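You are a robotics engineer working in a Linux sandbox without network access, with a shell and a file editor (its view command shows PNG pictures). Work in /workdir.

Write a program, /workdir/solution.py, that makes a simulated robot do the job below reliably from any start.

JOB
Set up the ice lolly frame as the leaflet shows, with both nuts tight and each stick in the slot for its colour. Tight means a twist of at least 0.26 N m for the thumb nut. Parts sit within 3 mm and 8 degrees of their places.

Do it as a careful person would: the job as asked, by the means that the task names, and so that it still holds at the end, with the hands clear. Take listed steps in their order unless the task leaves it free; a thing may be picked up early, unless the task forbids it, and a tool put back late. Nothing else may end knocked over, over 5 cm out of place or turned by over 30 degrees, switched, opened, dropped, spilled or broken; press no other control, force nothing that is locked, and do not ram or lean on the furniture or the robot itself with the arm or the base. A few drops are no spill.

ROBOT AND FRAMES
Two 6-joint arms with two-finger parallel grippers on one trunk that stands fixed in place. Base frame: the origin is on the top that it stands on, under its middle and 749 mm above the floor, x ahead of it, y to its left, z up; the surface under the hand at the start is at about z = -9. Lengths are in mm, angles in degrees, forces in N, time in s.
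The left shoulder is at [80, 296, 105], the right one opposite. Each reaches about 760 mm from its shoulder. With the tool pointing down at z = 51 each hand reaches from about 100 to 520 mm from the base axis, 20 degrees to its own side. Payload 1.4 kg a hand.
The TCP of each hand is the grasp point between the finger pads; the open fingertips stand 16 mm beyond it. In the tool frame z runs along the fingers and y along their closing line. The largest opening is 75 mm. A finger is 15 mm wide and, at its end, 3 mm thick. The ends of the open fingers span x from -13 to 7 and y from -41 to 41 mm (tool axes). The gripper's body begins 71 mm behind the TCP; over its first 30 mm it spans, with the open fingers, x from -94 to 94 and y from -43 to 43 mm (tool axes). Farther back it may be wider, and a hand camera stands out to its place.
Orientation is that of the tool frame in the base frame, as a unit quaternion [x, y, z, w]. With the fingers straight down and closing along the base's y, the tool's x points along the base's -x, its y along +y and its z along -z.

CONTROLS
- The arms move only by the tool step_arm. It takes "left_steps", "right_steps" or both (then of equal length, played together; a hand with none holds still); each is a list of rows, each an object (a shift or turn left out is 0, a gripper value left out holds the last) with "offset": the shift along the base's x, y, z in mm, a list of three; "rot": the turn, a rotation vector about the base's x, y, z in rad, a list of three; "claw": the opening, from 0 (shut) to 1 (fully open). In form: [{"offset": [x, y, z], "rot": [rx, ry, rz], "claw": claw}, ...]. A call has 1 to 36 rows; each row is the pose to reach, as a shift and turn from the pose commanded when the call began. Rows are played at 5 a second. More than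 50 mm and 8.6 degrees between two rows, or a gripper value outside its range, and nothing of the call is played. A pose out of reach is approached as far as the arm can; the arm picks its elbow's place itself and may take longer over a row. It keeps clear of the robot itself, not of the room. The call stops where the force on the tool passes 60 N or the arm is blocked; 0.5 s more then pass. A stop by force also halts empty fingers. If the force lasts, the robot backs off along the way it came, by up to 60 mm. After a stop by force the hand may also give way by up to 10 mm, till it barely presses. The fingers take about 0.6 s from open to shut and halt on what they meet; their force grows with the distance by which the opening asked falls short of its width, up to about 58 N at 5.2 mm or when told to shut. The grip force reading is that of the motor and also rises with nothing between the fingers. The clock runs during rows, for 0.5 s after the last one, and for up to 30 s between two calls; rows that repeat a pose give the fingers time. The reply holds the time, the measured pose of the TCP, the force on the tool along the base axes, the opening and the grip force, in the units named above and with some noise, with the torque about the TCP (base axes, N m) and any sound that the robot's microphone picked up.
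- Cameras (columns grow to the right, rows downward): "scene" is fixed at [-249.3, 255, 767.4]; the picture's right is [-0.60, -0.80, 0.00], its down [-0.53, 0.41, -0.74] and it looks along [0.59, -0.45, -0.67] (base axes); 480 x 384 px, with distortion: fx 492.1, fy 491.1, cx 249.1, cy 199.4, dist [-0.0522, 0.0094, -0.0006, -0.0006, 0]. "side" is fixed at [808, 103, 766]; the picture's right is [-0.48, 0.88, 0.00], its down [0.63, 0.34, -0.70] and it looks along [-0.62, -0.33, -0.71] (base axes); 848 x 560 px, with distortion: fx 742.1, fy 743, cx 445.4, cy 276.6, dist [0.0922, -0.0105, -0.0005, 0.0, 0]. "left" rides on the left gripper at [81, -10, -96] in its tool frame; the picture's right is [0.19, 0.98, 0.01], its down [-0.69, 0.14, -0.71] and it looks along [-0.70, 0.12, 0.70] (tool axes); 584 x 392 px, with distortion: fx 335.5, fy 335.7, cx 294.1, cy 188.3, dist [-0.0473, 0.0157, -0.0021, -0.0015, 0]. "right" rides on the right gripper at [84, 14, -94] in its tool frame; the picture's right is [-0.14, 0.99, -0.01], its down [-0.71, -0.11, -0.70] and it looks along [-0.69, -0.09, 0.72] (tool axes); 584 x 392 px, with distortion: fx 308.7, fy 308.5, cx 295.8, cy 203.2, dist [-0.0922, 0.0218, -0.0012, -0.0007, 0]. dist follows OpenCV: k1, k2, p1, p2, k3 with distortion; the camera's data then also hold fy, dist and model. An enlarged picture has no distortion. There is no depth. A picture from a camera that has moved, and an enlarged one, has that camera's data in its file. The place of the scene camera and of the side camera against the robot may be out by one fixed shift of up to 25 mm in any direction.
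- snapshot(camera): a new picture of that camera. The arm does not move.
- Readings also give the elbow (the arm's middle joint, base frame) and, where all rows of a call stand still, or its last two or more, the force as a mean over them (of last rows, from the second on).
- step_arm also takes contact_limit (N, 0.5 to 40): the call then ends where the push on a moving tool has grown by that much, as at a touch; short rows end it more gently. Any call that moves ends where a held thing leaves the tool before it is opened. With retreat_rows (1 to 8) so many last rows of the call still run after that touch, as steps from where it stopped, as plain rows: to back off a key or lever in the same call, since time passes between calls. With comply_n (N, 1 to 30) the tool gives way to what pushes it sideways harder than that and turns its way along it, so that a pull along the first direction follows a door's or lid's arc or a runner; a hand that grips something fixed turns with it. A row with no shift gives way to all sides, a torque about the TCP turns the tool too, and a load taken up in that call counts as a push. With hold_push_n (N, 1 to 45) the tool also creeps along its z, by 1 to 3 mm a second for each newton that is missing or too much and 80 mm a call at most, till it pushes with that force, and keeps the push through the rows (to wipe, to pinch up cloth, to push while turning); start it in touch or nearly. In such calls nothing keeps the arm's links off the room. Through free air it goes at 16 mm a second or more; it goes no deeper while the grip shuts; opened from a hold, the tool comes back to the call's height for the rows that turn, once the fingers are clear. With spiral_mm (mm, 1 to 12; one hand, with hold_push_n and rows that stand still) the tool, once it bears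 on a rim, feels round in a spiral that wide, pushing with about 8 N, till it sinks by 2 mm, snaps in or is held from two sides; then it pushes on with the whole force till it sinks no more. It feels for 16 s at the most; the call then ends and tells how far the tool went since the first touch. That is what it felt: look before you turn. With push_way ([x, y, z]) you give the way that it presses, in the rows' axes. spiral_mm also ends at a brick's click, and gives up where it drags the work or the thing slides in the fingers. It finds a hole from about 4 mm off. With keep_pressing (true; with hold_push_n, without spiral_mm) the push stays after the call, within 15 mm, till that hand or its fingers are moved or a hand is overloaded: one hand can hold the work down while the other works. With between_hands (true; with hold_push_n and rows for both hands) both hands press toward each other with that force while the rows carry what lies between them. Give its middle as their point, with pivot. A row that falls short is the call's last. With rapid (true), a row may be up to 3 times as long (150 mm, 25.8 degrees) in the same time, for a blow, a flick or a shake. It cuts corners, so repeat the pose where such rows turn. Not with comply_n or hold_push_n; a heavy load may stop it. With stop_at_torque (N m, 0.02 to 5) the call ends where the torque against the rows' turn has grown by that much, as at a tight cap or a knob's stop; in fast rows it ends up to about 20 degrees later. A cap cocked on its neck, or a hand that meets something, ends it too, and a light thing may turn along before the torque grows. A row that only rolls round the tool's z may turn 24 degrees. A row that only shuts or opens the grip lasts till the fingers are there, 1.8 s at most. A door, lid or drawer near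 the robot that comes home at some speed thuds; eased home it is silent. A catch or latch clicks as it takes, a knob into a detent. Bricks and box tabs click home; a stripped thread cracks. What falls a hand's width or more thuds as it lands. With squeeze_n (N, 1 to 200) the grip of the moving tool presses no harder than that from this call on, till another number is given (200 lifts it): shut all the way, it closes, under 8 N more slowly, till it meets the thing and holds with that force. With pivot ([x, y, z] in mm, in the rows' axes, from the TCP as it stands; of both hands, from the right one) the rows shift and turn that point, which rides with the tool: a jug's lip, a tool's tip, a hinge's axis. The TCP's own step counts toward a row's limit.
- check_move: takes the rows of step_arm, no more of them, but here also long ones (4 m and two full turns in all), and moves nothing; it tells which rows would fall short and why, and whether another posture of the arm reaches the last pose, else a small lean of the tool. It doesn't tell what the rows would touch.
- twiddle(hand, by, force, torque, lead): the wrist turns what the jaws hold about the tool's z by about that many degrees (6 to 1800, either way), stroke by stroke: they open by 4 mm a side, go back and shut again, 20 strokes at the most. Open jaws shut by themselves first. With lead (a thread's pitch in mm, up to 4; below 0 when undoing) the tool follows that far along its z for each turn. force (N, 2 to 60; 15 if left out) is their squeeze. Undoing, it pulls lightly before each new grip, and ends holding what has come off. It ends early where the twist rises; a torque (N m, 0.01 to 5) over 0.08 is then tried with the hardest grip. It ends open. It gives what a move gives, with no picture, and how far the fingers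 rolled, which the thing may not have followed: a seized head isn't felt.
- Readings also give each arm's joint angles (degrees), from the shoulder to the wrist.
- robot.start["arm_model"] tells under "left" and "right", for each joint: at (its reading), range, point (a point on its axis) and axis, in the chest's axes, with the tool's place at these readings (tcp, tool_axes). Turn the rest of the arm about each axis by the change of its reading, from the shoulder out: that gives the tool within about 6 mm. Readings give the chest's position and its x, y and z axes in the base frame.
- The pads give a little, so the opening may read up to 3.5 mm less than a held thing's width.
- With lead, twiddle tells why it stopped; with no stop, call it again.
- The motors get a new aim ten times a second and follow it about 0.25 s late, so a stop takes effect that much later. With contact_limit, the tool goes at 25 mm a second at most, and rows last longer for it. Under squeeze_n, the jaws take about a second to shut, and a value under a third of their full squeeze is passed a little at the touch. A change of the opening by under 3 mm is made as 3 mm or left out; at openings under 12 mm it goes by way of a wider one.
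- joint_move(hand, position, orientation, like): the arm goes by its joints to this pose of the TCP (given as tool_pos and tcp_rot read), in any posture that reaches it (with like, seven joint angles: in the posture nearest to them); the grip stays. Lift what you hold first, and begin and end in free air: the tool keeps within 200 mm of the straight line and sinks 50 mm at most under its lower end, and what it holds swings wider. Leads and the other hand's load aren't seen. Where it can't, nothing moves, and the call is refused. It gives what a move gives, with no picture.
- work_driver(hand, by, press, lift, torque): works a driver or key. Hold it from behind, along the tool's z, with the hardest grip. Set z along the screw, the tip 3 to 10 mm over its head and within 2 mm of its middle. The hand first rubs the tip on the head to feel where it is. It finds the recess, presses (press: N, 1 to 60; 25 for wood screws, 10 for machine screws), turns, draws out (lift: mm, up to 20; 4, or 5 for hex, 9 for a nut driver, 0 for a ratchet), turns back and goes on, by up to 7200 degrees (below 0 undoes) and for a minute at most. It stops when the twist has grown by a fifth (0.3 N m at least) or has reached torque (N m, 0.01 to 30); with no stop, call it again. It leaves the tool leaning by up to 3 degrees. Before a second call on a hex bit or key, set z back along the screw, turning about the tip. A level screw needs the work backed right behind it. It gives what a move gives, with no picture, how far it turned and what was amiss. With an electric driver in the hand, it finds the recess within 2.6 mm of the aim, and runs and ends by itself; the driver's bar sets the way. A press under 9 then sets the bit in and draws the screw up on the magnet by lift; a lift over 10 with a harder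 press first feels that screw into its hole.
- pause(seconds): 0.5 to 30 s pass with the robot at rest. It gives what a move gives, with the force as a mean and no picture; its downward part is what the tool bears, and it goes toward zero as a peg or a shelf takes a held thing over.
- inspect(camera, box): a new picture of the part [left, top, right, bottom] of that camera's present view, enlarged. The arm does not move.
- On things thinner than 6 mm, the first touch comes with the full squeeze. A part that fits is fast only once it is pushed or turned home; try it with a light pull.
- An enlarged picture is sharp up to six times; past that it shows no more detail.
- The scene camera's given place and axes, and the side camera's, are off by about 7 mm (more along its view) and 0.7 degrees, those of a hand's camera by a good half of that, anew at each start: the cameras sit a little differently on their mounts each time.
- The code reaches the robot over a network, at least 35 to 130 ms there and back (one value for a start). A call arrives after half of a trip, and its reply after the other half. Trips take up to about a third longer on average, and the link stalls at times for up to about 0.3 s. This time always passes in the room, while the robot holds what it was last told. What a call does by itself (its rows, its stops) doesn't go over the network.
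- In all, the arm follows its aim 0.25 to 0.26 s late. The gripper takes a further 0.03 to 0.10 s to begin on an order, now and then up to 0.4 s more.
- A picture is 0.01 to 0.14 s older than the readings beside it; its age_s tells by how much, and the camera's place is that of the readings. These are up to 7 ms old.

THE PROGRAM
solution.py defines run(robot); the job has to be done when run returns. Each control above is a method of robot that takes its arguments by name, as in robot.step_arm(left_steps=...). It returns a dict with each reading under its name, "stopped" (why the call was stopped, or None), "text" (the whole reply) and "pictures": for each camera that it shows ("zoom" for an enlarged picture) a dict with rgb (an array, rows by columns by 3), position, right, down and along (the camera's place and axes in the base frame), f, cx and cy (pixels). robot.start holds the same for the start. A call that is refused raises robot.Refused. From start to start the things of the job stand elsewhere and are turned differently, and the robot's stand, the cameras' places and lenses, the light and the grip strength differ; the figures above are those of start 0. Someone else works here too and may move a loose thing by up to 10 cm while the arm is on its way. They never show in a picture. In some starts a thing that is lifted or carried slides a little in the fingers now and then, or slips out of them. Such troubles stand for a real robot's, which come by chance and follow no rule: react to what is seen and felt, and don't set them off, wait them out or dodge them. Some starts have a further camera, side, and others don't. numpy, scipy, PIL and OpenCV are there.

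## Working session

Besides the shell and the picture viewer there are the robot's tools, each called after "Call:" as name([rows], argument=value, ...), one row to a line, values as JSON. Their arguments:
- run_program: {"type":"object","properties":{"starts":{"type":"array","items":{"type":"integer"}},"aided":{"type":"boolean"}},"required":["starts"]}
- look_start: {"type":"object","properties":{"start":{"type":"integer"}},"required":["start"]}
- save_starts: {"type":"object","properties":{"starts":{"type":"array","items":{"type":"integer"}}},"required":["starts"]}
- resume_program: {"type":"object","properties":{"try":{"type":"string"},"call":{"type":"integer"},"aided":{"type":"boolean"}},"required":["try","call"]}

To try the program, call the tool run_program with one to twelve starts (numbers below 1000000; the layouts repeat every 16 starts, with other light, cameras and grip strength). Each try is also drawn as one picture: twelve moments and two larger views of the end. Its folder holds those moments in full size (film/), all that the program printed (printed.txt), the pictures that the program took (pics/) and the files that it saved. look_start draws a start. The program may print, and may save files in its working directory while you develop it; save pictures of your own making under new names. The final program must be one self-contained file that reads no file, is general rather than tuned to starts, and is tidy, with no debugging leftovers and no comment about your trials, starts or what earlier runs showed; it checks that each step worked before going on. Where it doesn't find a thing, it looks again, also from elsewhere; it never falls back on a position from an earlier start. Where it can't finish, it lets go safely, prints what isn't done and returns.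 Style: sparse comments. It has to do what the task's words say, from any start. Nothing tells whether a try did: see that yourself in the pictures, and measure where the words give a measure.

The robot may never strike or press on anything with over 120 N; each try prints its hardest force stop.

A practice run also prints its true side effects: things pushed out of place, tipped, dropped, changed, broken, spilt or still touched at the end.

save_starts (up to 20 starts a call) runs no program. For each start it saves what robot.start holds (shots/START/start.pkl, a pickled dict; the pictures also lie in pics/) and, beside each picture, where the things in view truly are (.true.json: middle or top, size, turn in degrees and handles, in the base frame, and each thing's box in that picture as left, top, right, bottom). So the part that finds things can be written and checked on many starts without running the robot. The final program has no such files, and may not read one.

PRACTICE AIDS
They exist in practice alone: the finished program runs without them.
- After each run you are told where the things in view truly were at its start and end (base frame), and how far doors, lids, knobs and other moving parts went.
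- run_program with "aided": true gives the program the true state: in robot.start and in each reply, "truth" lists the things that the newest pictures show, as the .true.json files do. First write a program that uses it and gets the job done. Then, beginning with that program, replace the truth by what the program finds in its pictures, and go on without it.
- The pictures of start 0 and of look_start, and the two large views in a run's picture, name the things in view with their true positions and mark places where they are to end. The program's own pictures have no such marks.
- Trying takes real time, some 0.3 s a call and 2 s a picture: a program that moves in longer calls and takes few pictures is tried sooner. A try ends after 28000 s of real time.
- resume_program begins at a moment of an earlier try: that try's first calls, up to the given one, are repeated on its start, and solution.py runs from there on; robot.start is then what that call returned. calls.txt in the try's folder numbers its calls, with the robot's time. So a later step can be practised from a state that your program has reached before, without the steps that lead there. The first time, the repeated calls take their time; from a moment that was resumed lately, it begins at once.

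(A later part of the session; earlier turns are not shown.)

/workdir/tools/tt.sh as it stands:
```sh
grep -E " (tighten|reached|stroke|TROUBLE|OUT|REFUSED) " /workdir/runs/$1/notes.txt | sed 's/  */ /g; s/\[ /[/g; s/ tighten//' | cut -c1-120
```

```bash
cd /workdir && cat src/f_hand.py
```

```text
# ---------------------------------------------------------------- handling

DOWN = frame(turn=(0, 180, 0))
TIPS = [(-6, 0, 16), (7, 0, 16)]
# Torque readings in N m, with the wrist's own friction: of a nut that bears on the cover, and the least of a tight one.
STIFF, LEAST_TORQUE = 0.17, 0.38
# Width between the pads, turn of the closing line from the part's y, level that the fingertips stay above, squeeze,
# turns that leave the part the same, tilts of the hand about the closing line, play at the mouth of its seat,
# rounds of trying that seat before the part is gripped anew.
Grip = namedtuple("Grip", "width turn level force turns tilts play rounds")
LEANS = (0, 10, 20, 30, 40, 52, 64, 84, -10, -20, -30, -40, -52, -64, -84)
GRIPS = {
    "rack": Grip(48, 0, -0.3, 200, TWO_WAYS, (0, 10, 20, -10, -20), (0.7, 0.7), 2),
    "cover": Grip(48, 0, -0.3, 200, TWO_WAYS, (0, 10, 20, -10, -20), (0.7, 0.7), 2),
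    "mould": Grip(33, 0, 64, 30, ANY_WAY, LEANS, (2, 2), 3),
    "nut": Grip(27, 0, 1.5, 30, ANY_WAY, (0, 10, 20, 30, -10, -20), (0.7, 0.7), 3),
    "stick": Grip(14, 90, 68, 25, TWO_WAYS, LEANS, (1, 3.2), 4),
}
# The wall between a plate's long edge and its holes, and by how much the fingers can be open wider than that.
WALLS = {"rack": (8.5, 12), "cover": (20.5, 3.4)}


def spans(marks):
    """For each of the turns all round, how far the hand can go on clockwise."""
    return 10 * np.cumprod([np.roll(marks > 0, k) for k in range(23)], 0)[1:].sum(0)


def spiral(n):
    return spin(137 * n - 47)[:2, 0] * n ** 0.5


def directness(a, b):
    """For each pair of tool poses, how little the hand has to turn between them."""
    return (3 + 2 * a[..., :3, 1] @ b[..., :3, 1].T) / 5


class Handler:
    """Picks parts up and sets them down, looking at each stage."""

    def __init__(self, world, mover):
        self.world, self.mover = world, mover
        self.failed, self.misses = [], 0

    def grasps(self, kind, tilt):
        """The tool's poses in the part's frame."""
        grip = GRIPS[kind]
        tool = spin(grip.turn) @ DOWN @ frame(turn=(0, -tilt, 0)) @ up(-3 if kind == "stick" and tilt < 45 else -10)
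        return spin(grip.turns) @ up(grip.level * self.world.scale + 1.4 - carry(tool, TIPS)[:, 2].min()) @ tool

    def opening(self, thing):
        return GRIPS[thing.kind].width * self.world.scale + 13

    def above_table(self, thing, tools):
        """The tool poses, raised a little where a fingertip would touch the table."""
        tips = [corner for side in (-1, 1) for corner in finger_corners(self.opening(thing), side, FINGER[:1])]
        return up(np.clip(1.1 - carry(tools, tips)[..., 2].min(-1), 0, 5 if thing.kind in PLATES else 9)) @ tools

    def rate(self, arm, thing, tools, rise, opening=None):
        """How well the arm can come down to each tool pose from that far above; 0 if it cannot."""
        balls, marks = hand_balls(opening or self.opening(thing), arm.mount[:3, 3]), np.zeros(len(tools))
        able = np.flatnonzero((carry(tools, balls[:, :3])[..., 2] - balls[:, 3]).min(1) > 0.4)
        if len(able):
            q, room = arm.solve(up(np.array([0, 0.25, 1]) * rise)[:, None] @ tools[able])
            marks[able] = 1 - np.exp(-room.min(0) / 5 * (room.min(0) > 0.5))
        if marks.any():
            q = q[:, marks[able] > 0].reshape(-1, 6)
            gap = np.minimum(self.mover.clearance(arm, q, balls, [thing]), self.mover.headroom(arm, q, balls)[1])
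            marks[marks > 0] *= 1 - np.exp(-(gap.reshape(3, -1).min(0) - 0.5).clip(0) / 5)
        for failed in self.failed:
            marks *= 1 - 0.95 * np.exp(-((untwist(inv(failed) @ tools) / 25) ** 2).sum(1))
        return marks

    def plan(self, arm, thing, source, target, rise):
        """The best way of taking a thing from one pose to another: its merit, the grasp, and the tool's last pose."""
        options, ways = [], [(tilt, self.grasps(thing.kind, tilt)) for tilt in GRIPS[thing.kind].tilts]
        if thing.kind == "mould" and lean(target) > 45:
            ways += [(tilt, spin(ANY_WAY) @ up(z) @ frame(turn=(0, side + tilt, 0)) @ up(-9))
                     for z, side, tilt in product((12, 32), (-90, 90), (0, -25, 25, -50, 50))]
        for tilt, grasps in ways:
            tools = self.above_table(thing, source @ grasps)
            picks = self.rate(arm, thing, tools, 45)
            places = self.rate(arm, thing, target @ grasps, rise) if picks.any() else picks
            merits = np.outer(picks, places) * directness(tools, target @ grasps)
            merits *= 1 - abs(tilt) / (40 if thing.kind in PLATES else 130)
            pick, place = np.unravel_index(merits.argmax(), merits.shape)
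            options.append((merits.max(), inv(source) @ tools[pick], target @ grasps[place]))
        return max(options, key=first)

    def pinches(self, thing):
        """Grasps by which a plate can be slid, with their opening: those across it, and those on the wall beside a hole."""
        scale, (wall, play) = self.world.scale, WALLS[thing.kind]
        across = [frame((x * scale, 0, 0)) @ self.grasps(thing.kind, tilt)
                  for x in range(-140, 141, 35) for tilt in range(-45, 31, 15)]
        corner_first = spin(TWO_WAYS) @ DOWN @ frame(turn=(0, -30, 0)) @ frame((-3, 0, -13.7))
        beside = [frame(np.multiply((x, side * (24 - wall / 2), 10), scale)) @ corner_first for x in PLACES for side in (-1, 1)]
        return [(inv(thing.pose) @ self.above_table(thing, thing.pose @ np.vstack(across)), self.opening(thing)),
                (np.vstack(beside), wall * scale + play)]

    def plan_drag(self, arm, thing, grasps, opening, target, rise):
        """The best way of sliding a plate to a handier pose: its merit, the grasp with its opening, and that pose."""
        marks = self.rate(arm, thing, thing.pose @ grasps, 45, opening) * grasps[:, 2, 2] ** 2 * (1 - abs(grasps[:, 0, 3]) / 400)
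        best = np.argsort(-marks)[:16]
        options = [(0, None, opening, None)]
        for x, y, yaw in product((0, -50, 50), (-60, -35, -20, -10, 0, 10, 20, 35, 60), (0, -10, 10)) if marks.any() else ():
            poses = thing.pose @ twist(np.linspace(0, 1, 9)[:, None] * (x, y, 0, 0, 0, yaw))
            gaps = self.mover.gaps(carry(poses, self.mover.skin(thing)), 0, [thing])
            if gaps.min() > min(gaps[0] - 0.3, 6):
                onward = np.minimum(*(self.rate(arm, thing, poses[i] @ grasps[best], 40, opening) for i in (4, 8)))
                merits = marks[best] * onward ** 0.5
                if merits.max() > max(options, key=first)[0]:
                    merit = merits.max() * self.plan(arm, thing, poses[-1], target, rise)[0] * (1 - norm((x, y, 5 * yaw)) / 300)
                    options.append((merit, grasps[best[merits.argmax()]], opening, poses[-1]))
        return max(options, key=first)

    def go(self, arm, tool, width=None):
        q, room = arm.solve(tool)
        if room < 0:
            raise Trouble(f"the {arm.side} arm does not reach")
        self.mover.travel(arm, q, width)

    def go_near(self, arm, tool, shifts, width=None):
        """Goes to a tool pose, drawn back toward the camera's side by the first of the shifts that is within reach."""
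        tools = frame(np.outer(shifts, tool[:3, 0] * (1, 1, 0))) @ tool
        self.go(arm, tools[(arm.solve(tools)[1] > 0.4).argmax()], width)

    def lift(self, arm, height):
        """Raises the hand by that much, or as far as it goes."""
        start = arm.true_chain(arm.aim)[0]
        poses = between(start, up(height) @ start, 7)
        if (able := arm.solve(poses, np.tile(arm.aim, (len(poses), 1)))[1] > 0).any():
            arm.follow(poses[able])

    def sight(self, arm, thing):
        """Takes one more look at a loose part and corrects its place."""
        before, views = thing.pose, [arm.look(self.world.corners(thing))]
        if self.world.level(thing):
            spread = on_table(2.5, 1 if thing.kind in PLATES else 0.01 + 3 * norm(thing.pose[:2, 2]), 0.6)
            quality = self.world.fit(views, thing, spread, frame(self.world.middle(thing)))
        elif thing.kind == "stick" and lean(thing.pose) < 10:
            thing.pose = frame(before[:3, 3], (0, 0, heading(before[:3, 0])))
            if len(self.world.outline(views[0], thing)) < 40:
                return
            quality = self.world.fit(views, thing, (1.5, 1.5, 0.6, 0.5, 0.5, 2), thing.pose @ up(60))
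        else:
            quality = self.world.fit(views, thing, (2.5, 2.5, 1, 1, 1, 3), frame(self.world.middle(thing)))
        note("   sight", thing, quality, untwist(inv(before) @ thing.pose))  #D
        if quality < SEEN or self.world.out_of_step(views[0], thing):
            truth(thing)  #D
            thing.pose = before
            raise Lost(thing)

    def check_hold(self, arm):
        """Measures how the held part lies in the hand: as it was gripped, or else as it has swivelled or slid."""
        thing, before, fits = arm.held, arm.held.seat, []
        pivot = frame((arm.pose @ up(10))[:3, 3], (0, 0, heading(arm.pose[:3, 1]) - 90))
        corners = self.world.corners(thing)
        view = arm.look(np.vstack([corners - 5, corners + 5]))
        # A stick's swivel hardly shows unless its tip is in view.
        blind = thing.kind == "stick" and (norm(self.world.outline(view, thing)[:, :3] - thing.pose[:3, 3], axis=1) < 4).sum() < 6
        cases = [(arm.gripped, 0, (1.2, 0.6, 0.4, 0.7, 3 if thing.kind in PLATES else 0.15, 0.7)),
                 (arm.gripped, 0.03 + 0.06 * blind, (1.2, 0.6, 0.4, 0.7, 4, 0.7)),
                 (before, 0.05 + 0.06 * blind, (0.4, 0.6, 6, 1.5, 12, 2))]
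        for thing.seat, handicap, spread in cases:
            fits.append((self.world.fit([view], thing, spread, pivot) - handicap, thing.seat, handicap))
        quality, thing.seat, slid = max(fits, key=first)
        note("   hold", thing, arm.width, np.array([f[0] for f in fits]), untwist(inv(pivot) @ thing.pose @ inv(arm.pose @ arm.gripped) @ pivot), "SLID" * bool(slid))  #D
        if quality < GLIMPSED:
            thing.seat = before
            raise Lost(thing)
        if slid:
            arm.gripped = thing.seat

    def grip(self, arm, thing, grasp, opening):
        note("pick", thing, arm.side, untwist(thing.pose), "tilt", lean(grasp @ DOWN))  #D
        tool = thing.pose @ grasp
        self.failed.append(tool)
        above = self.world.corners(thing)[:, 2].max() + 3 - carry(tool, TIPS)[:, 2].min()
        self.go(arm, up(max(above + 10, 45 + 30 * min(tool[2, 0], 0))) @ tool, opening)
        for height in (above, 0):
            self.sight(arm, thing)
            tool = up(height) @ self.above_table(thing, thing.pose @ grasp)
            arm.approach(tool)
        self.sight(arm, thing)
        tool, before = self.above_table(thing, thing.pose @ grasp), tool
        if norm((tool - before)[:3, 3]) > 3:
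            raise Trouble(f"the {thing} has shifted")
        arm.settle(tool, TIPS, 0.8, 4, 1.3 if thing.kind in PLATES else 0.4)
        if norm((tool - arm.pose)[:3, 3]) > 3:
            raise Trouble(f"the hand does not get to the {thing}")
        arm.jaws(0, GRIPS[thing.kind].force)
        note("   shut", arm.width, untwist(inv(thing.pose @ grasp) @ arm.pose), feel(arm))  #D
        if arm.width < 0.5 * (opening - 13):
            raise Lost(thing)
        self.failed.pop()
        self.misses = 0
        arm.held, arm.held_width, thing.source = thing, arm.width, thing.pose
        thing.rest_on(arm)
        arm.gripped = thing.seat = frame((0, -carry(thing.seat, grasp[None, :3, 3])[0, 1], 0)) @ thing.seat

    def pick(self, arm, thing, grasp):
        self.grip(arm, thing, grasp, self.opening(thing))
        self.lift(arm, 45)
        self.check_hold(arm)

    def drag(self, arm, thing, grasp, opening, pose):
        base = thing.base
        self.grip(arm, thing, grasp, opening)
        arm.glide(up(0.7) @ pose @ inv(thing.seat), 4, contact_limit=1.5 * TOUCH)
        note("   dragged", untwist(inv(pose) @ thing.pose), feel(arm))  #D
        self.let_go(arm, base, opening)
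        self.world.level(thing)

    def sight_stand(self, views, seat, yaw=0.02, alone=False):
        stand = self.world.all("stand")[0]
        self.world.level(stand)
        before = stand.pose
        quality = self.world.fit(views, stand, (2, 2, 0.4, 0.02, 0.02, yaw), stand.pose @ seat, alone)
        note("   stand", quality, untwist(inv(before @ seat) @ stand.pose @ seat), stand.sd)  #D
        if quality < GLIMPSED:
            stand.pose = before
            if quality:
                raise Lost(stand)

    def sight_posts(self, arm, hover):
        """Looks at both posts from where the hand is going to hold a plate over them."""
        stand, views = self.world.all("stand")[0], []
        near = np.sign(hover[:3, 0] @ stand.pose[:3, 0])
        for shifts, x in (((110, 95, 125, 80, 0), near * POST_X), ((0,), -near * POST_X)):
            self.go_near(arm, hover, shifts, 62)
            views.append(arm.look(carry(self.world.placing(stand), block(20, 34, 45, POST_TOP, x=x).corners)))
        self.sight_stand(views, up(POST_TOP), 0.3, alone=True)

    def present(self, arm, seat, entry):
        """Brings the held part over its seat, which it enters that far above; returns the seat as it is to be turned."""
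        thing, stand = arm.held, self.world.all("stand")[0]
        seats = seat @ spin(GRIPS[thing.kind].turns)
        tools = stand.pose @ seats @ inv(thing.seat)
        marks = self.rate(arm, thing, tools, entry + 10) * directness(arm.pose, tools)
        if thing.kind == "nut":
            marks *= np.minimum(spans(marks) + 10, 150) ** 2
        if not marks.any():
            raise Trouble(f"the {thing} cannot be set in as it is held")
        seat, hover = seats[marks.argmax()], up(entry + 10) @ tools[marks.argmax()]
        self.go_near(arm, hover, (60 * hover[2, 0] + 10, 10, 0) if thing.kind == "stick" else (0,))
        self.check_hold(arm)
        if thing.kind not in PLATES:
            self.sight_stand([arm.look(carry(stand.pose @ seat, block(35, 35, entry - 15, entry + 15).corners))], seat)
            arm.glide(stand.pose @ seat @ up(entry + 10) @ inv(thing.seat))
        return seat

    def ends(self, thing):
        return np.outer((-1, 1), (POST_X * self.world.scale * (thing.kind in PLATES), 0, 0))

    def enter(self, arm, mouth):
        """Feeds the held part a little way past the pose where it enters; tells whether it went."""
        thing, ends = arm.held, self.ends(arm.held)
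        full = 12 if thing.kind in ("mould", "stick") else 6

        def feed(pose, depth):
            arm.glide(pose @ up(-depth) @ inv(thing.seat), 1.5, contact_limit=TOUCH)
            self.check_hold(arm)
            note("   entered", carry(inv(mouth) @ thing.pose, ends).ravel(), feel(arm))  #D
            return carry(inv(mouth) @ thing.pose, ends)[:, 2] < 0.5 - 0.6 * depth

        arm.glide(mouth @ up(10 if thing.kind == "stick" else 5) @ inv(thing.seat), 4)
        self.check_hold(arm)
        arm.glide(mouth @ up(2) @ inv(thing.seat), 2)
        arm.settle(mouth @ up(2) @ inv(thing.seat), carry(thing.seat, ends), 0.8 * min(GRIPS[thing.kind].play), 5)
        inside = feed(mouth, full)
        if inside.sum() == 1:
            # One post is in: swing the plate about it until the other hole drops over its post.
            end = ends[inside][0]
            hinge = mouth @ frame(carry(inv(mouth) @ thing.pose, [end])[0] * (1, 1, 0))
            for attempt in range(8):
                along, across = spiral(attempt) * (0.55, 0.8)
                swung = hinge @ spin(np.degrees(across / norm(2 * end))) @ frame((along, 0, 0) - end)
                raised = swung @ frame((0, 0, -1.5), (0, 1.4 * np.sign(end[0]), 0)) @ inv(thing.seat)
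                arm.glide(raised, 1)
                arm.settle(raised, carry(thing.seat, [-end]), 0.6, 3)
                if feed(swung, 3).all() and feed(swung, full).all():
                    return True
        return inside.all()

    def lower(self, arm, seat):
        """Lets the entered part down to its seat, wriggling it past what it catches on; tells whether it got there."""
        thing, stand = arm.held, self.world.all("stand")[0]
        if thing.kind in PLATES:
            miss = untwist(inv(stand.pose @ seat) @ thing.pose)
            stand.pose = stand.pose @ seat @ twist(miss * (0.5, 0.5, 0, 0, 0, 0.5)) @ inv(seat)
        home = stand.pose @ seat
        for attempt in range(6):
            arm.glide(home @ up(-0.5) @ inv(thing.seat), 4, contact_limit=TOUCH + attempt)
            note("   down", untwist(inv(home) @ thing.pose), feel(arm))  #D
            if (inv(home) @ thing.pose)[2, 3] < min(1.5 + attempt, 3):
                return True
            self.check_hold(arm)
            caught, phase = carry(inv(home) @ thing.pose, self.ends(thing))[:, 2].max(), np.linspace(0, 1, 18)
            circles = spin(720 * phase + 137 * attempt)[:, :3, 0] * (1 + attempt / 4)
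            rounds = frame(circles) @ spin(0.1 * attempt * np.sin(9 * phase))
            poses = home @ up(np.maximum(caught + 0.5 - 3.5 * phase, 0)) @ rounds @ inv(thing.seat)
            arm.follow(np.vstack([between(arm.pose, poses[0], 8), poses[1:]]), contact_limit=2 * TOUCH)
        return False

    def insert(self, arm, seat, entry):
        """Tries the seat where it was seen, then in a spiral around that."""
        thing, stand = arm.held, self.world.all("stand")[0]
        for attempt in range(6):
            self.misses += attempt > 0
            guess = seat @ frame((*spiral(attempt and self.misses) * GRIPS[thing.kind].play, 0))
            note("  attempt", attempt)  #D
            if self.enter(arm, stand.pose @ guess @ up(entry)) and self.lower(arm, seat if thing.kind == "stick" else guess):
                return
            if thing.kind in PLATES and lean(DOWN @ thing.seat) > 7:
                break
        raise Trouble(f"the {thing} does not go in")

    def let_go(self, arm, base, opening=None):
        thing = arm.release(base)
        arm.jaws(opening or self.opening(thing))
        self.lift(arm, 40)

    def set_down(self, arm, poses):
        """Lays the held part down in the first of the poses that the hand can well reach and get down to."""
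        thing = arm.held
        tools = np.vstack([pose @ spin(GRIPS[thing.kind].turns) for pose in poses]) @ inv(thing.seat)
        marks = self.rate(arm, thing, tools, 45) * directness(arm.pose, tools)
        for tries_left in (2, 1, 0):
            tool = tools[(marks > 0.6 * marks.max()).argmax()]
            self.go(arm, up(45) @ tool)
            with suppress(Blocked):
                arm.approach(up(-0.5) @ tool)
            note("   set down", untwist(thing.pose), feel(arm))  #D
            marks *= norm((tools - tool)[:, :3, 3], axis=1) > 30
            if (short := (arm.pose - tool)[2, 3]) < 12 or not (tries_left and marks.any()):
                break
            self.lift(arm, max(45 - short, 1))
        self.let_go(arm, None)

    def wind(self, arm, centre, angle, **options):
        """Turns the hand clockwise about a post, following its thread; tells whether the torque stopped it."""
        angles = np.linspace(0, angle, int(abs(angle) / 8) + 2)[1:]
        helix = frame(centre) @ up(-angles / 360 * PITCH * self.world.scale) @ spin(-angles) @ frame(-centre)
        return arm.follow(helix @ arm.true_chain(arm.aim)[0], **options)

    def start_thread(self, arm):
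        nut = arm.held
        centre = nut.pose[:3, 3]
        marks = self.rate(arm, nut, frame(centre) @ spin(ANY_WAY) @ frame(-centre) @ arm.pose, 5)
        self.wind(arm, centre, min(spans(marks)[0], 130), stop_at_torque=0.3)

    def stroke(self, arm, nut):
        """The longest clockwise stroke on a nut: its merit, its angle, and its first grasp in the room's axes."""
        options = []
        for tilt in GRIPS["nut"].tilts:
            grasps = up(3) @ self.grasps("nut", tilt)
            angles = spans(self.rate(arm, nut, frame(nut.pose[:3, 3]) @ grasps, 4))
            options.append((angles.max() * (1 - abs(tilt) / 130), angles.max(), grasps[angles.argmax()]))
        return max(options, key=first)

    def run_down(self, arm, centre, angle, near):
        """Turns a free nut on; tells whether it got stiff. A stop on torque springs back, so the last of it goes bit by bit."""
        parts, limit = (angle // 15, 0.3) if near else (1, 0.18)
        return any(self.wind(arm, centre, angle / parts, stop_at_torque=limit) or arm.torque > STIFF for _ in range(parts))

    def watch_stand(self, arm, nut, tool):
        """How far the stand has risen and turned, as seen from the tool pose; the readings of a loaded arm are off."""
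        stand, before, view = nut.base, nut.base.pose, arm.look()
        view.pose = frame((tool - arm.pose)[:3, 3]) @ view.pose
        self.world.fit([view], stand, (2, 2, 2, 0.5, 0.5, 3), frame(nut.pose[:3, 3]))
        seen, stand.pose = stand.pose, before
        return untwist(inv(nut.pose) @ seen @ nut.seat)[[2, 5]]

    def tighten(self, arm, nut, torque, push, room):
        """Turns on in small steps, bearing down so that the stand stays. Returns the torque reached and what gave way."""
        arm.jaws(0)
        stand, axis, start = nut.base, frame(nut.pose[:3, 3]), arm.pose
        readings, means, turned, gave = [0], [0], [0, 0], None

        def turned_by(angle):
            return axis @ spin(-angle) @ inv(axis) @ start

        unloaded = seen = self.watch_stand(arm, nut, start)
        arm.bear_down(start, np.linspace(0, push, 6))
        for angle in np.arange(1.5, room, 1.5):
            expected = np.clip(2 * turned[-1] - turned[-2], 0, angle)
            arm.bear_down(turned_by(expected), [push] * 2, angle - expected)
            turned.append(untwist(start @ inv(arm.pose))[5])
            seen = self.watch_stand(arm, nut, turned_by(turned[-1]))
            rise, yaw = seen - unloaded
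            note("   tighten", angle, push, feel(arm), yaw, (start - arm.pose)[2, 3], rise, turned[-1])  #D
            if rise > 3.3 or (start - arm.pose)[2, 3] > 4 + push / 6 or len(means) - np.argmax(means) > 20:
                gave = arm
                break
            readings.append(arm.torque)
            means.append(max(np.mean(readings[-2:]), arm.torque / 1.25))
            gave = stand if yaw < -1.6 else None
            if gave or means[-1] > torque or angle > 10 and max(readings[-2:]) < 0.14:
                break
        arm.bear_down(up(min(unloaded[0] - seen[0], 0)) @ turned_by(turned[-1]), np.linspace(push, 0, 5))
        if seen[1] < -1:
            stand.pose = axis @ spin(seen[1]) @ inv(axis) @ stand.pose
        note("   reached", max(means), "stand" if gave is stand else gave and "pads")  #D
        return max(means), gave

    def back_off(self, arm, nut, angle, turned, span):
        """Undoes the gripped nut by an angle, from where the hand stands in its stroke."""
        centre = nut.pose[:3, 3]
        while angle > 0:
            part = min(angle, span)
            if part > turned:
                arm.jaws(self.opening(nut))
                self.wind(arm, centre, part - turned)
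                arm.jaws(0)
            self.wind(arm, centre, -part)
            angle, turned = angle - part, 0

    def screw(self, arm, nut, torque, short):
        """Runs a nut down, stroke by stroke, till it takes the torque or is only that far short of the cover."""
        _, span, grasp = self.stroke(arm, nut)
        if span < 50:
            raise Trouble("the nut cannot be turned where it stands")

        def turned():
            return (20 - heading((arm.pose @ inv(grasp))[:3, 0])) % 360 - 20

        grasps = spin(-np.arange(0, span, 10)) @ grasp
        best = self.rate(arm, nut, frame(nut.pose[:3, 3]) @ grasps, 25).argmax()
        self.go(arm, frame(nut.pose[:3, 3] + (0, 0, 25)) @ grasps[best], self.opening(nut))
        self.sight_nut(arm, nut, 3)
        arm.approach(frame(nut.pose[:3, 3]) @ grasps[best])
        enough, push = min(torque, LEAST_TORQUE + 0.04), 20 if torque > LEAST_TORQUE else 3
        for _ in range(3600 // (span - 15)):
            self.wind(arm, nut.pose[:3, 3], -turned())
            self.sight_nut(arm, nut, 1.5)
            centre, gap = nut.pose[:3, 3], nut.seat[2, 3] - COVER_TOP * self.world.scale
            arm.glide(frame(centre) @ grasp)
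            arm.jaws(0, 20)
            if arm.width < 0.8 * GRIPS["nut"].width:
                raise Lost(nut.base)
            stiff = nut.stiff or self.run_down(arm, centre, span - 15, gap < 2.2)
            note("   stroke", turned(), gap, stiff, arm.width, feel(arm))  #D
            reached, gave = self.tighten(arm, nut, torque, push, span - turned()) if stiff else (0, None)
            tight, lead = reached > (enough if gave else torque), turned() / 360 * PITCH
            nut.pose, nut.stiff = nut.pose @ up(-lead), gap < 2.2 and (reached > STIFF or bool(gave))
            if gave:
                enough = max(enough - 0.02, min(torque, LEAST_TORQUE))
                push = np.clip(push + (9 if gave is nut.base else -8), 3, 38)
            if jammed := tight and gap > 3.5:
                self.back_off(arm, nut, 200, turned(), span)
            arm.jaws(self.opening(nut))
            if (tight and not jammed) or gap - lead < short:
                self.wind(arm, centre, 10 * best - turned())
                return self.lift(arm, 30)
        raise Trouble("the nut does not get tight")

    def sight_nut(self, arm, nut, spread):
        """Corrects a nut's height on its post, and the stand's place by it."""
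        stand, before = nut.base, nut.pose
        quality = self.world.fit([arm.look(self.world.corners(nut))], nut, on_table(spread, 0.01, 0.7))
        shift = frame((nut.pose - before)[:3, 3] * (1, 1, 0))
        note("   nut", quality, (nut.pose - before)[:3, 3])  #D
        truth(self.world.all("cover")[0])  #D
        if quality < SEEN:
            nut.pose = before
            raise Lost(stand)
        nut.pose = inv(shift) @ nut.pose
        stand.pose = shift @ stand.pose
```

```bash
cd /workdir && bash tools/tt.sh 043_start57 | tail -n +100 | cut -c1-100
```

```text
695 12.00 12 [0.3 0.3 12.5 -0.01 -0.23 0.15] -0.16 2.60 1.28 10.62
697 13.50 12 [-1.7 0.5 11.2 -0.12 -0.01 0.11] -0.25 2.75 0.65 12.27
699 15.00 12 [-4.4 -1.2 10.4 -0.01 -0.21 0.08] -0.29 2.78 1.57 14.30
700 reached 0.29 None
705 stroke 0.15 -0.06 True 24.80 [-0.24 0.16 -0.28 -0.01 -0.05 0.07]
710 1.50 12 [-3.2 -1.9 13.4 -0.03 -0.35 0.29] -0.02 2.23 -0.33 0.17
712 3.00 12 [-2.6 -1.3 13.9 0.02 -0.05 0.3 ] -0.04 2.40 0.93 1.19
714 4.50 12 [-3. -0.2 12. -0.09 -0.03 0.32] -0.17 2.09 0.78 2.29
716 6.00 12 [-1.3 -1.7 13.4 0.09 -0.19 0.31] -0.07 2.44 -0.10 4.02
718 7.50 12 [1.3 -0.5 14.4 0.15 0. 0.25] -0.14 2.77 0.96 5.93
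720 9.00 12 [-2. -0.1 10.8 -0.03 -0.06 0.25] -0.06 2.66 0.08 7.40
722 10.50 12 [-0.9 -0.9 13.1 0.03 -0.1 0.25] -0.23 2.93 0.62 8.95
724 12.00 12 [-2. -0.9 13.7 -0.02 -0.16 0.21] -0.11 3.15 0.48 10.70
726 13.50 12 [-2.2 -1. 13.8 0.07 -0.28 0.15] -0.08 3.28 0.14 12.30
728 15.00 12 [-2.4 -1.2 12.9 0. -0.05 0.1 ] -0.07 3.47 0.69 14.23
730 16.50 12 [-2.4 0.2 13.5 -0.02 -0.05 0.12] -0.16 3.62 0.78 15.62
731 reached 0.32 None
736 stroke -0.26 -0.12 True 24.80 [1.22 0.39 0.61 0.02 -0.16 0.13]
741 1.50 12 [-2. -0.7 17.1 0.08 -0.1 0.18] -0.18 1.61 0.56 0.16
743 3.00 12 [-2.2 -0.8 16.1 0.05 -0.1 0.35] -0.18 1.70 -0.37 0.91
745 4.50 12 [-2.7 -0.5 14.5 0.06 -0.1 0.35] -0.24 1.63 -0.40 2.31
747 6.00 12 [1.2 0.2 17.7 0.06 0.11 0.31] -0.27 2.02 -0.31 3.55
749 7.50 12 [1.2 0.4 15.9 -0.05 -0.01 0.35] -0.24 1.93 0.02 5.40
751 9.00 12 [1.4 -0.6 17.3 0.1 0.16 0.26] -0.30 2.12 1.02 7.04
753 10.50 12 [0.5 1.4 15.9 -0.1 0.06 0.23] -0.32 2.14 1.17 8.65
755 12.00 12 [-2.9 -1.4 11.5 -0.13 -0.1 0.28] -0.25 2.20 0.58 10.11
757 13.50 12 [-0.2 -0.5 13.1 0.05 0.19 0.22] -0.26 2.41 0.52 11.57
759 15.00 12 [0. -0.2 11.9 0.01 0.2 0.15] -0.21 2.62 0.29 13.53
761 16.50 12 [-0.8 -1.2 13.7 -0.01 0.14 0.12] -0.13 3.16 0.87 15.43
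763 18.00 12 [-0.8 -1.5 12.2 0.03 0.01 0.11] -0.15 3.12 1.18 16.96
764 reached 0.35 None
769 stroke -0.26 -0.06 True 24.60 [1.06 0.88 0.55 -0.07 0.15 -0.04]
774 1.50 12 [-0.8 0.7 18.1 -0.11 -0.09 0.27] -0.11 2.14 0.32 -0.01
776 3.00 12 [1.1 1.2 18.8 -0.06 0.01 0.34] -0.24 2.18 0.14 0.81
778 4.50 12 [-1.9 0.2 14.6 -0.06 -0.01 0.35] -0.25 1.97 0.28 2.01
780 6.00 12 [-2.5 -0.8 14.6 0.06 -0.12 0.39] -0.24 2.11 0.45 3.75
782 7.50 12 [-1.8 -1.6 14.4 0.04 -0.05 0.39] -0.20 2.10 0.37 5.13
784 9.00 12 [0.6 -1. 16.9 0.07 0.1 0.37] -0.34 2.43 0.58 6.57
786 10.50 12 [-2.4 0.5 16.2 -0.07 -0.03 0.4 ] -0.30 2.45 0.39 7.85
788 12.00 12 [-1.4 -0.4 13.2 -0.14 -0.03 0.38] -0.29 2.46 0.79 9.35
790 13.50 12 [-2.9 -1.5 13.6 0.04 0. 0.34] -0.27 2.58 0.76 11.28
792 15.00 12 [-0.5 0.1 14.4 -0.01 0.02 0.34] -0.27 2.74 0.38 12.43
794 16.50 12 [-1.1 0.2 14.8 0.01 -0.07 0.3 ] -0.28 2.94 0.96 14.52
796 18.00 12 [-2.2 -1.2 13.8 -0.02 -0.09 0.24] -0.33 3.12 2.18 16.11
798 19.50 12 [1.1 -0.8 12.9 -0.1 -0.12 0.26] -0.46 2.95 3.27 17.71
800 21.00 12 [-3. -1. 10.6 -0.03 0.04 0.11] -0.18 3.19 1.78 19.52
802 22.50 12 [-1.6 -1.4 11.5 0.05 -0.14 0.15] 0.33 3.38 2.66 21.31
804 24.00 12 [-1.3 -0.7 11.2 -0.1 -0.01 0.12] 0.34 3.59 2.79 22.82
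806 25.50 12 [-1.5 -0.1 11.3 -0.09 0.07 0.03] 0.42 3.68 3.28 24.53
807 reached 0.39 None
812 stroke -0.13 -0.10 True 24.20 [0.66 0.29 0.21 -0.06 0.07 -0.05]
817 1.50 12 [-0.3 -0.2 19.3 -0.06 -0.05 0.19] -0.14 1.82 1.30 -0.05
819 3.00 12 [-0.6 0.1 17.3 -0.06 -0.06 0.4 ] -0.23 1.83 0.03 0.58
821 4.50 12 [-0.1 1.6 21.1 -0.05 0.05 0.43] -0.29 2.09 1.40 1.92
823 6.00 12 [-0.9 -0.5 17.2 0.15 0.02 0.45] -0.30 2.02 0.21 3.51
825 7.50 12 [0.7 -0.1 19.7 0.04 -0.01 0.47] -0.35 1.97 0.06 4.92
827 9.00 12 [0.8 1.7 19.3 -0.11 0.04 0.43] -0.41 2.22 0.36 6.40
829 10.50 12 [0. 0.4 18. -0.01 0.04 0.41] -0.33 2.31 0.57 7.84
831 12.00 12 [-1.6 0.5 17.9 -0.01 0.07 0.42] -0.38 2.41 0.70 9.02
833 13.50 12 [-1.2 0. 20.2 -0.06 0.14 0.42] -0.42 2.64 0.57 10.59
835 15.00 12 [-1.3 -1.2 17.3 0.08 0.17 0.43] -0.46 2.57 0.09 12.21
837 16.50 12 [-1.7 -1. 17.8 0.05 0.05 0.45] -0.41 2.60 0.16 13.57
839 18.00 12 [1.3 1.1 17.9 -0.09 0.12 0.31] -0.41 2.70 0.93 15.04
841 19.50 12 [-2.6 -0.1 13.8 0.1 0.07 0.49] -0.41 2.68 0.97 16.48
843 21.00 12 [-1.2 1.6 16.8 -0.14 0.1 0.47] -0.44 2.86 1.08 18.09
845 22.50 12 [-3.3 -1.9 12.7 0.1 -0.05 0.48] -0.37 2.73 1.09 19.52
847 24.00 12 [-2.3 -0.3 13.5 -0.05 -0.14 0.55] -0.38 2.92 3.30 20.88
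849 25.50 12 [-1.5 0.7 14.1 -0.13 0.12 0.49] -0.35 3.06 1.34 22.13
851 27.00 12 [0.9 1.2 16. -0.17 0.05 0.47] 0.17 3.24 1.85 24.02
853 28.50 12 [-1.1 -0.3 14.6 -0.04 0.09 0.42] -0.25 3.53 1.50 25.60
855 30.00 12 [-2.6 0. 12.8 -0.13 0.13 0.41] -0.22 3.51 1.77 27.18
857 31.50 12 [-0.1 0.7 12. -0.03 0.09 0.35] -0.23 3.72 2.15 28.93
859 33.00 12 [-2.6 -0.7 11.7 -0.05 0.11 0.26] -0.17 3.85 1.80 30.89
861 34.50 12 [-1.3 -0.2 12.7 -0.13 0.27 0.19] -0.18 4.04 2.21 32.56
863 36.00 12 [-0.6 -0.9 13.1 0.12 0.14 0.19] -0.12 4.47 2.78 34.38
865 37.50 12 [-0.8 -1. 11.9 0.01 0.22 0.12] -0.13 4.72 3.03 35.93
867 39.00 12 [-3.5 -1.5 9.2 0.07 -0.08 0.12] -0.01 4.69 3.14 37.99
868 reached 0.52 None
873 stroke 0.09 -0.52 True 24.80 [-0.05 0.46 0.35 0.02 -0.02 0.02]
878 1.50 12 [1. -0.4 18.6 0.02 0.07 0.13] -0.15 2.04 1.73 0.38
880 3.00 12 [-0.3 1.1 19.9 -0.06 0.17 0.21] -0.29 2.31 1.87 1.25
882 4.50 12 [0.2 0. 17.6 0.11 0.09 0.19] -0.30 2.33 1.91 3.08
884 6.00 12 [-1.4 -0.6 16.4 0.09 -0.19 0.15] -0.18 2.38 1.51 5.33
886 7.50 12 [-1.9 -0.7 16. -0.02 -0.11 0.11] -0.28 2.58 2.28 6.57
888 9.00 12 [-0.9 -0.1 15.5 -0.05 -0.08 0.09] -0.38 2.71 2.42 8.09
890 10.50 12 [-1.1 -0.4 16.3 0.11 -0.18 0.14] -0.30 3.12 2.47 9.72
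892 12.00 12 [0.3 1. 15.9 -0.17 0. 0.11] -0.46 3.12 3.01 10.97
894 13.50 12 [1.2 0.7 15.5 -0.11 -0.08 0.17] -0.28 3.24 1.64 12.29
896 15.00 12 [-1.6 -0.2 14. 0. -0.24 0.34] -0.36 3.31 1.49 12.96
898 16.50 12 [-0.7 -1.6 13.6 0.09 -0.17 0.42] -0.33 3.40 1.82 14.07
900 18.00 12 [-1.8 0.1 14.4 0.08 0. 0.44] -0.38 3.60 3.24 15.21
902 19.50 12 [-1.5 -1.5 11.4 -0.07 -0.19 0.55] -0.45 3.51 3.77 16.20
903 reached 0.43 pads
913 stroke -0.05 0.16 True 24.50 [0.33 0.3 0.59 0.01 0.02 -0.01]
918 1.50 20 [0.4 -1.7 22.9 0.19 -0.12 0.3 ] -0.13 6.74 0.16 0.05
920 3.00 20 [-0.2 -1.8 23.5 0.09 -0.1 0.39] -0.22 6.94 0.33 0.92
922 4.50 20 [-1. -2.7 23.6 0.19 -0.08 0.47] -0.18 6.32 0.53 2.27
924 6.00 20 [-0.4 -3. 23.4 0.21 -0.07 0.44] -0.12 6.56 1.18 3.59
926 7.50 20 [0.1 -1.9 23.8 0.2 -0.12 0.43] -0.16 6.07 1.38 5.27
928 9.00 20 [-1.9 -2.2 23.2 0.2 -0.11 0.4 ] -0.24 6.68 1.73 6.94
930 10.50 20 [-0.7 -1. 24.2 0.24 -0.17 0.31] -0.28 6.48 2.00 8.60
932 12.00 20 [0.1 -1. 22.2 0.26 -0.07 0.31] -0.11 6.71 2.90 10.30
934 13.50 20 [-0.1 -3.3 21.8 0.35 -0.05 0.34] 0.04 6.04 2.93 11.93
936 15.00 20 [-0.9 -3.4 21.7 0.21 -0.12 0.29] -0.16 6.12 3.20 13.23
938 16.50 20 [-2.4 -2.5 19.3 0.12 -0.19 0.27] -0.15 6.14 3.76 14.91
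939 reached 0.45 pads
```

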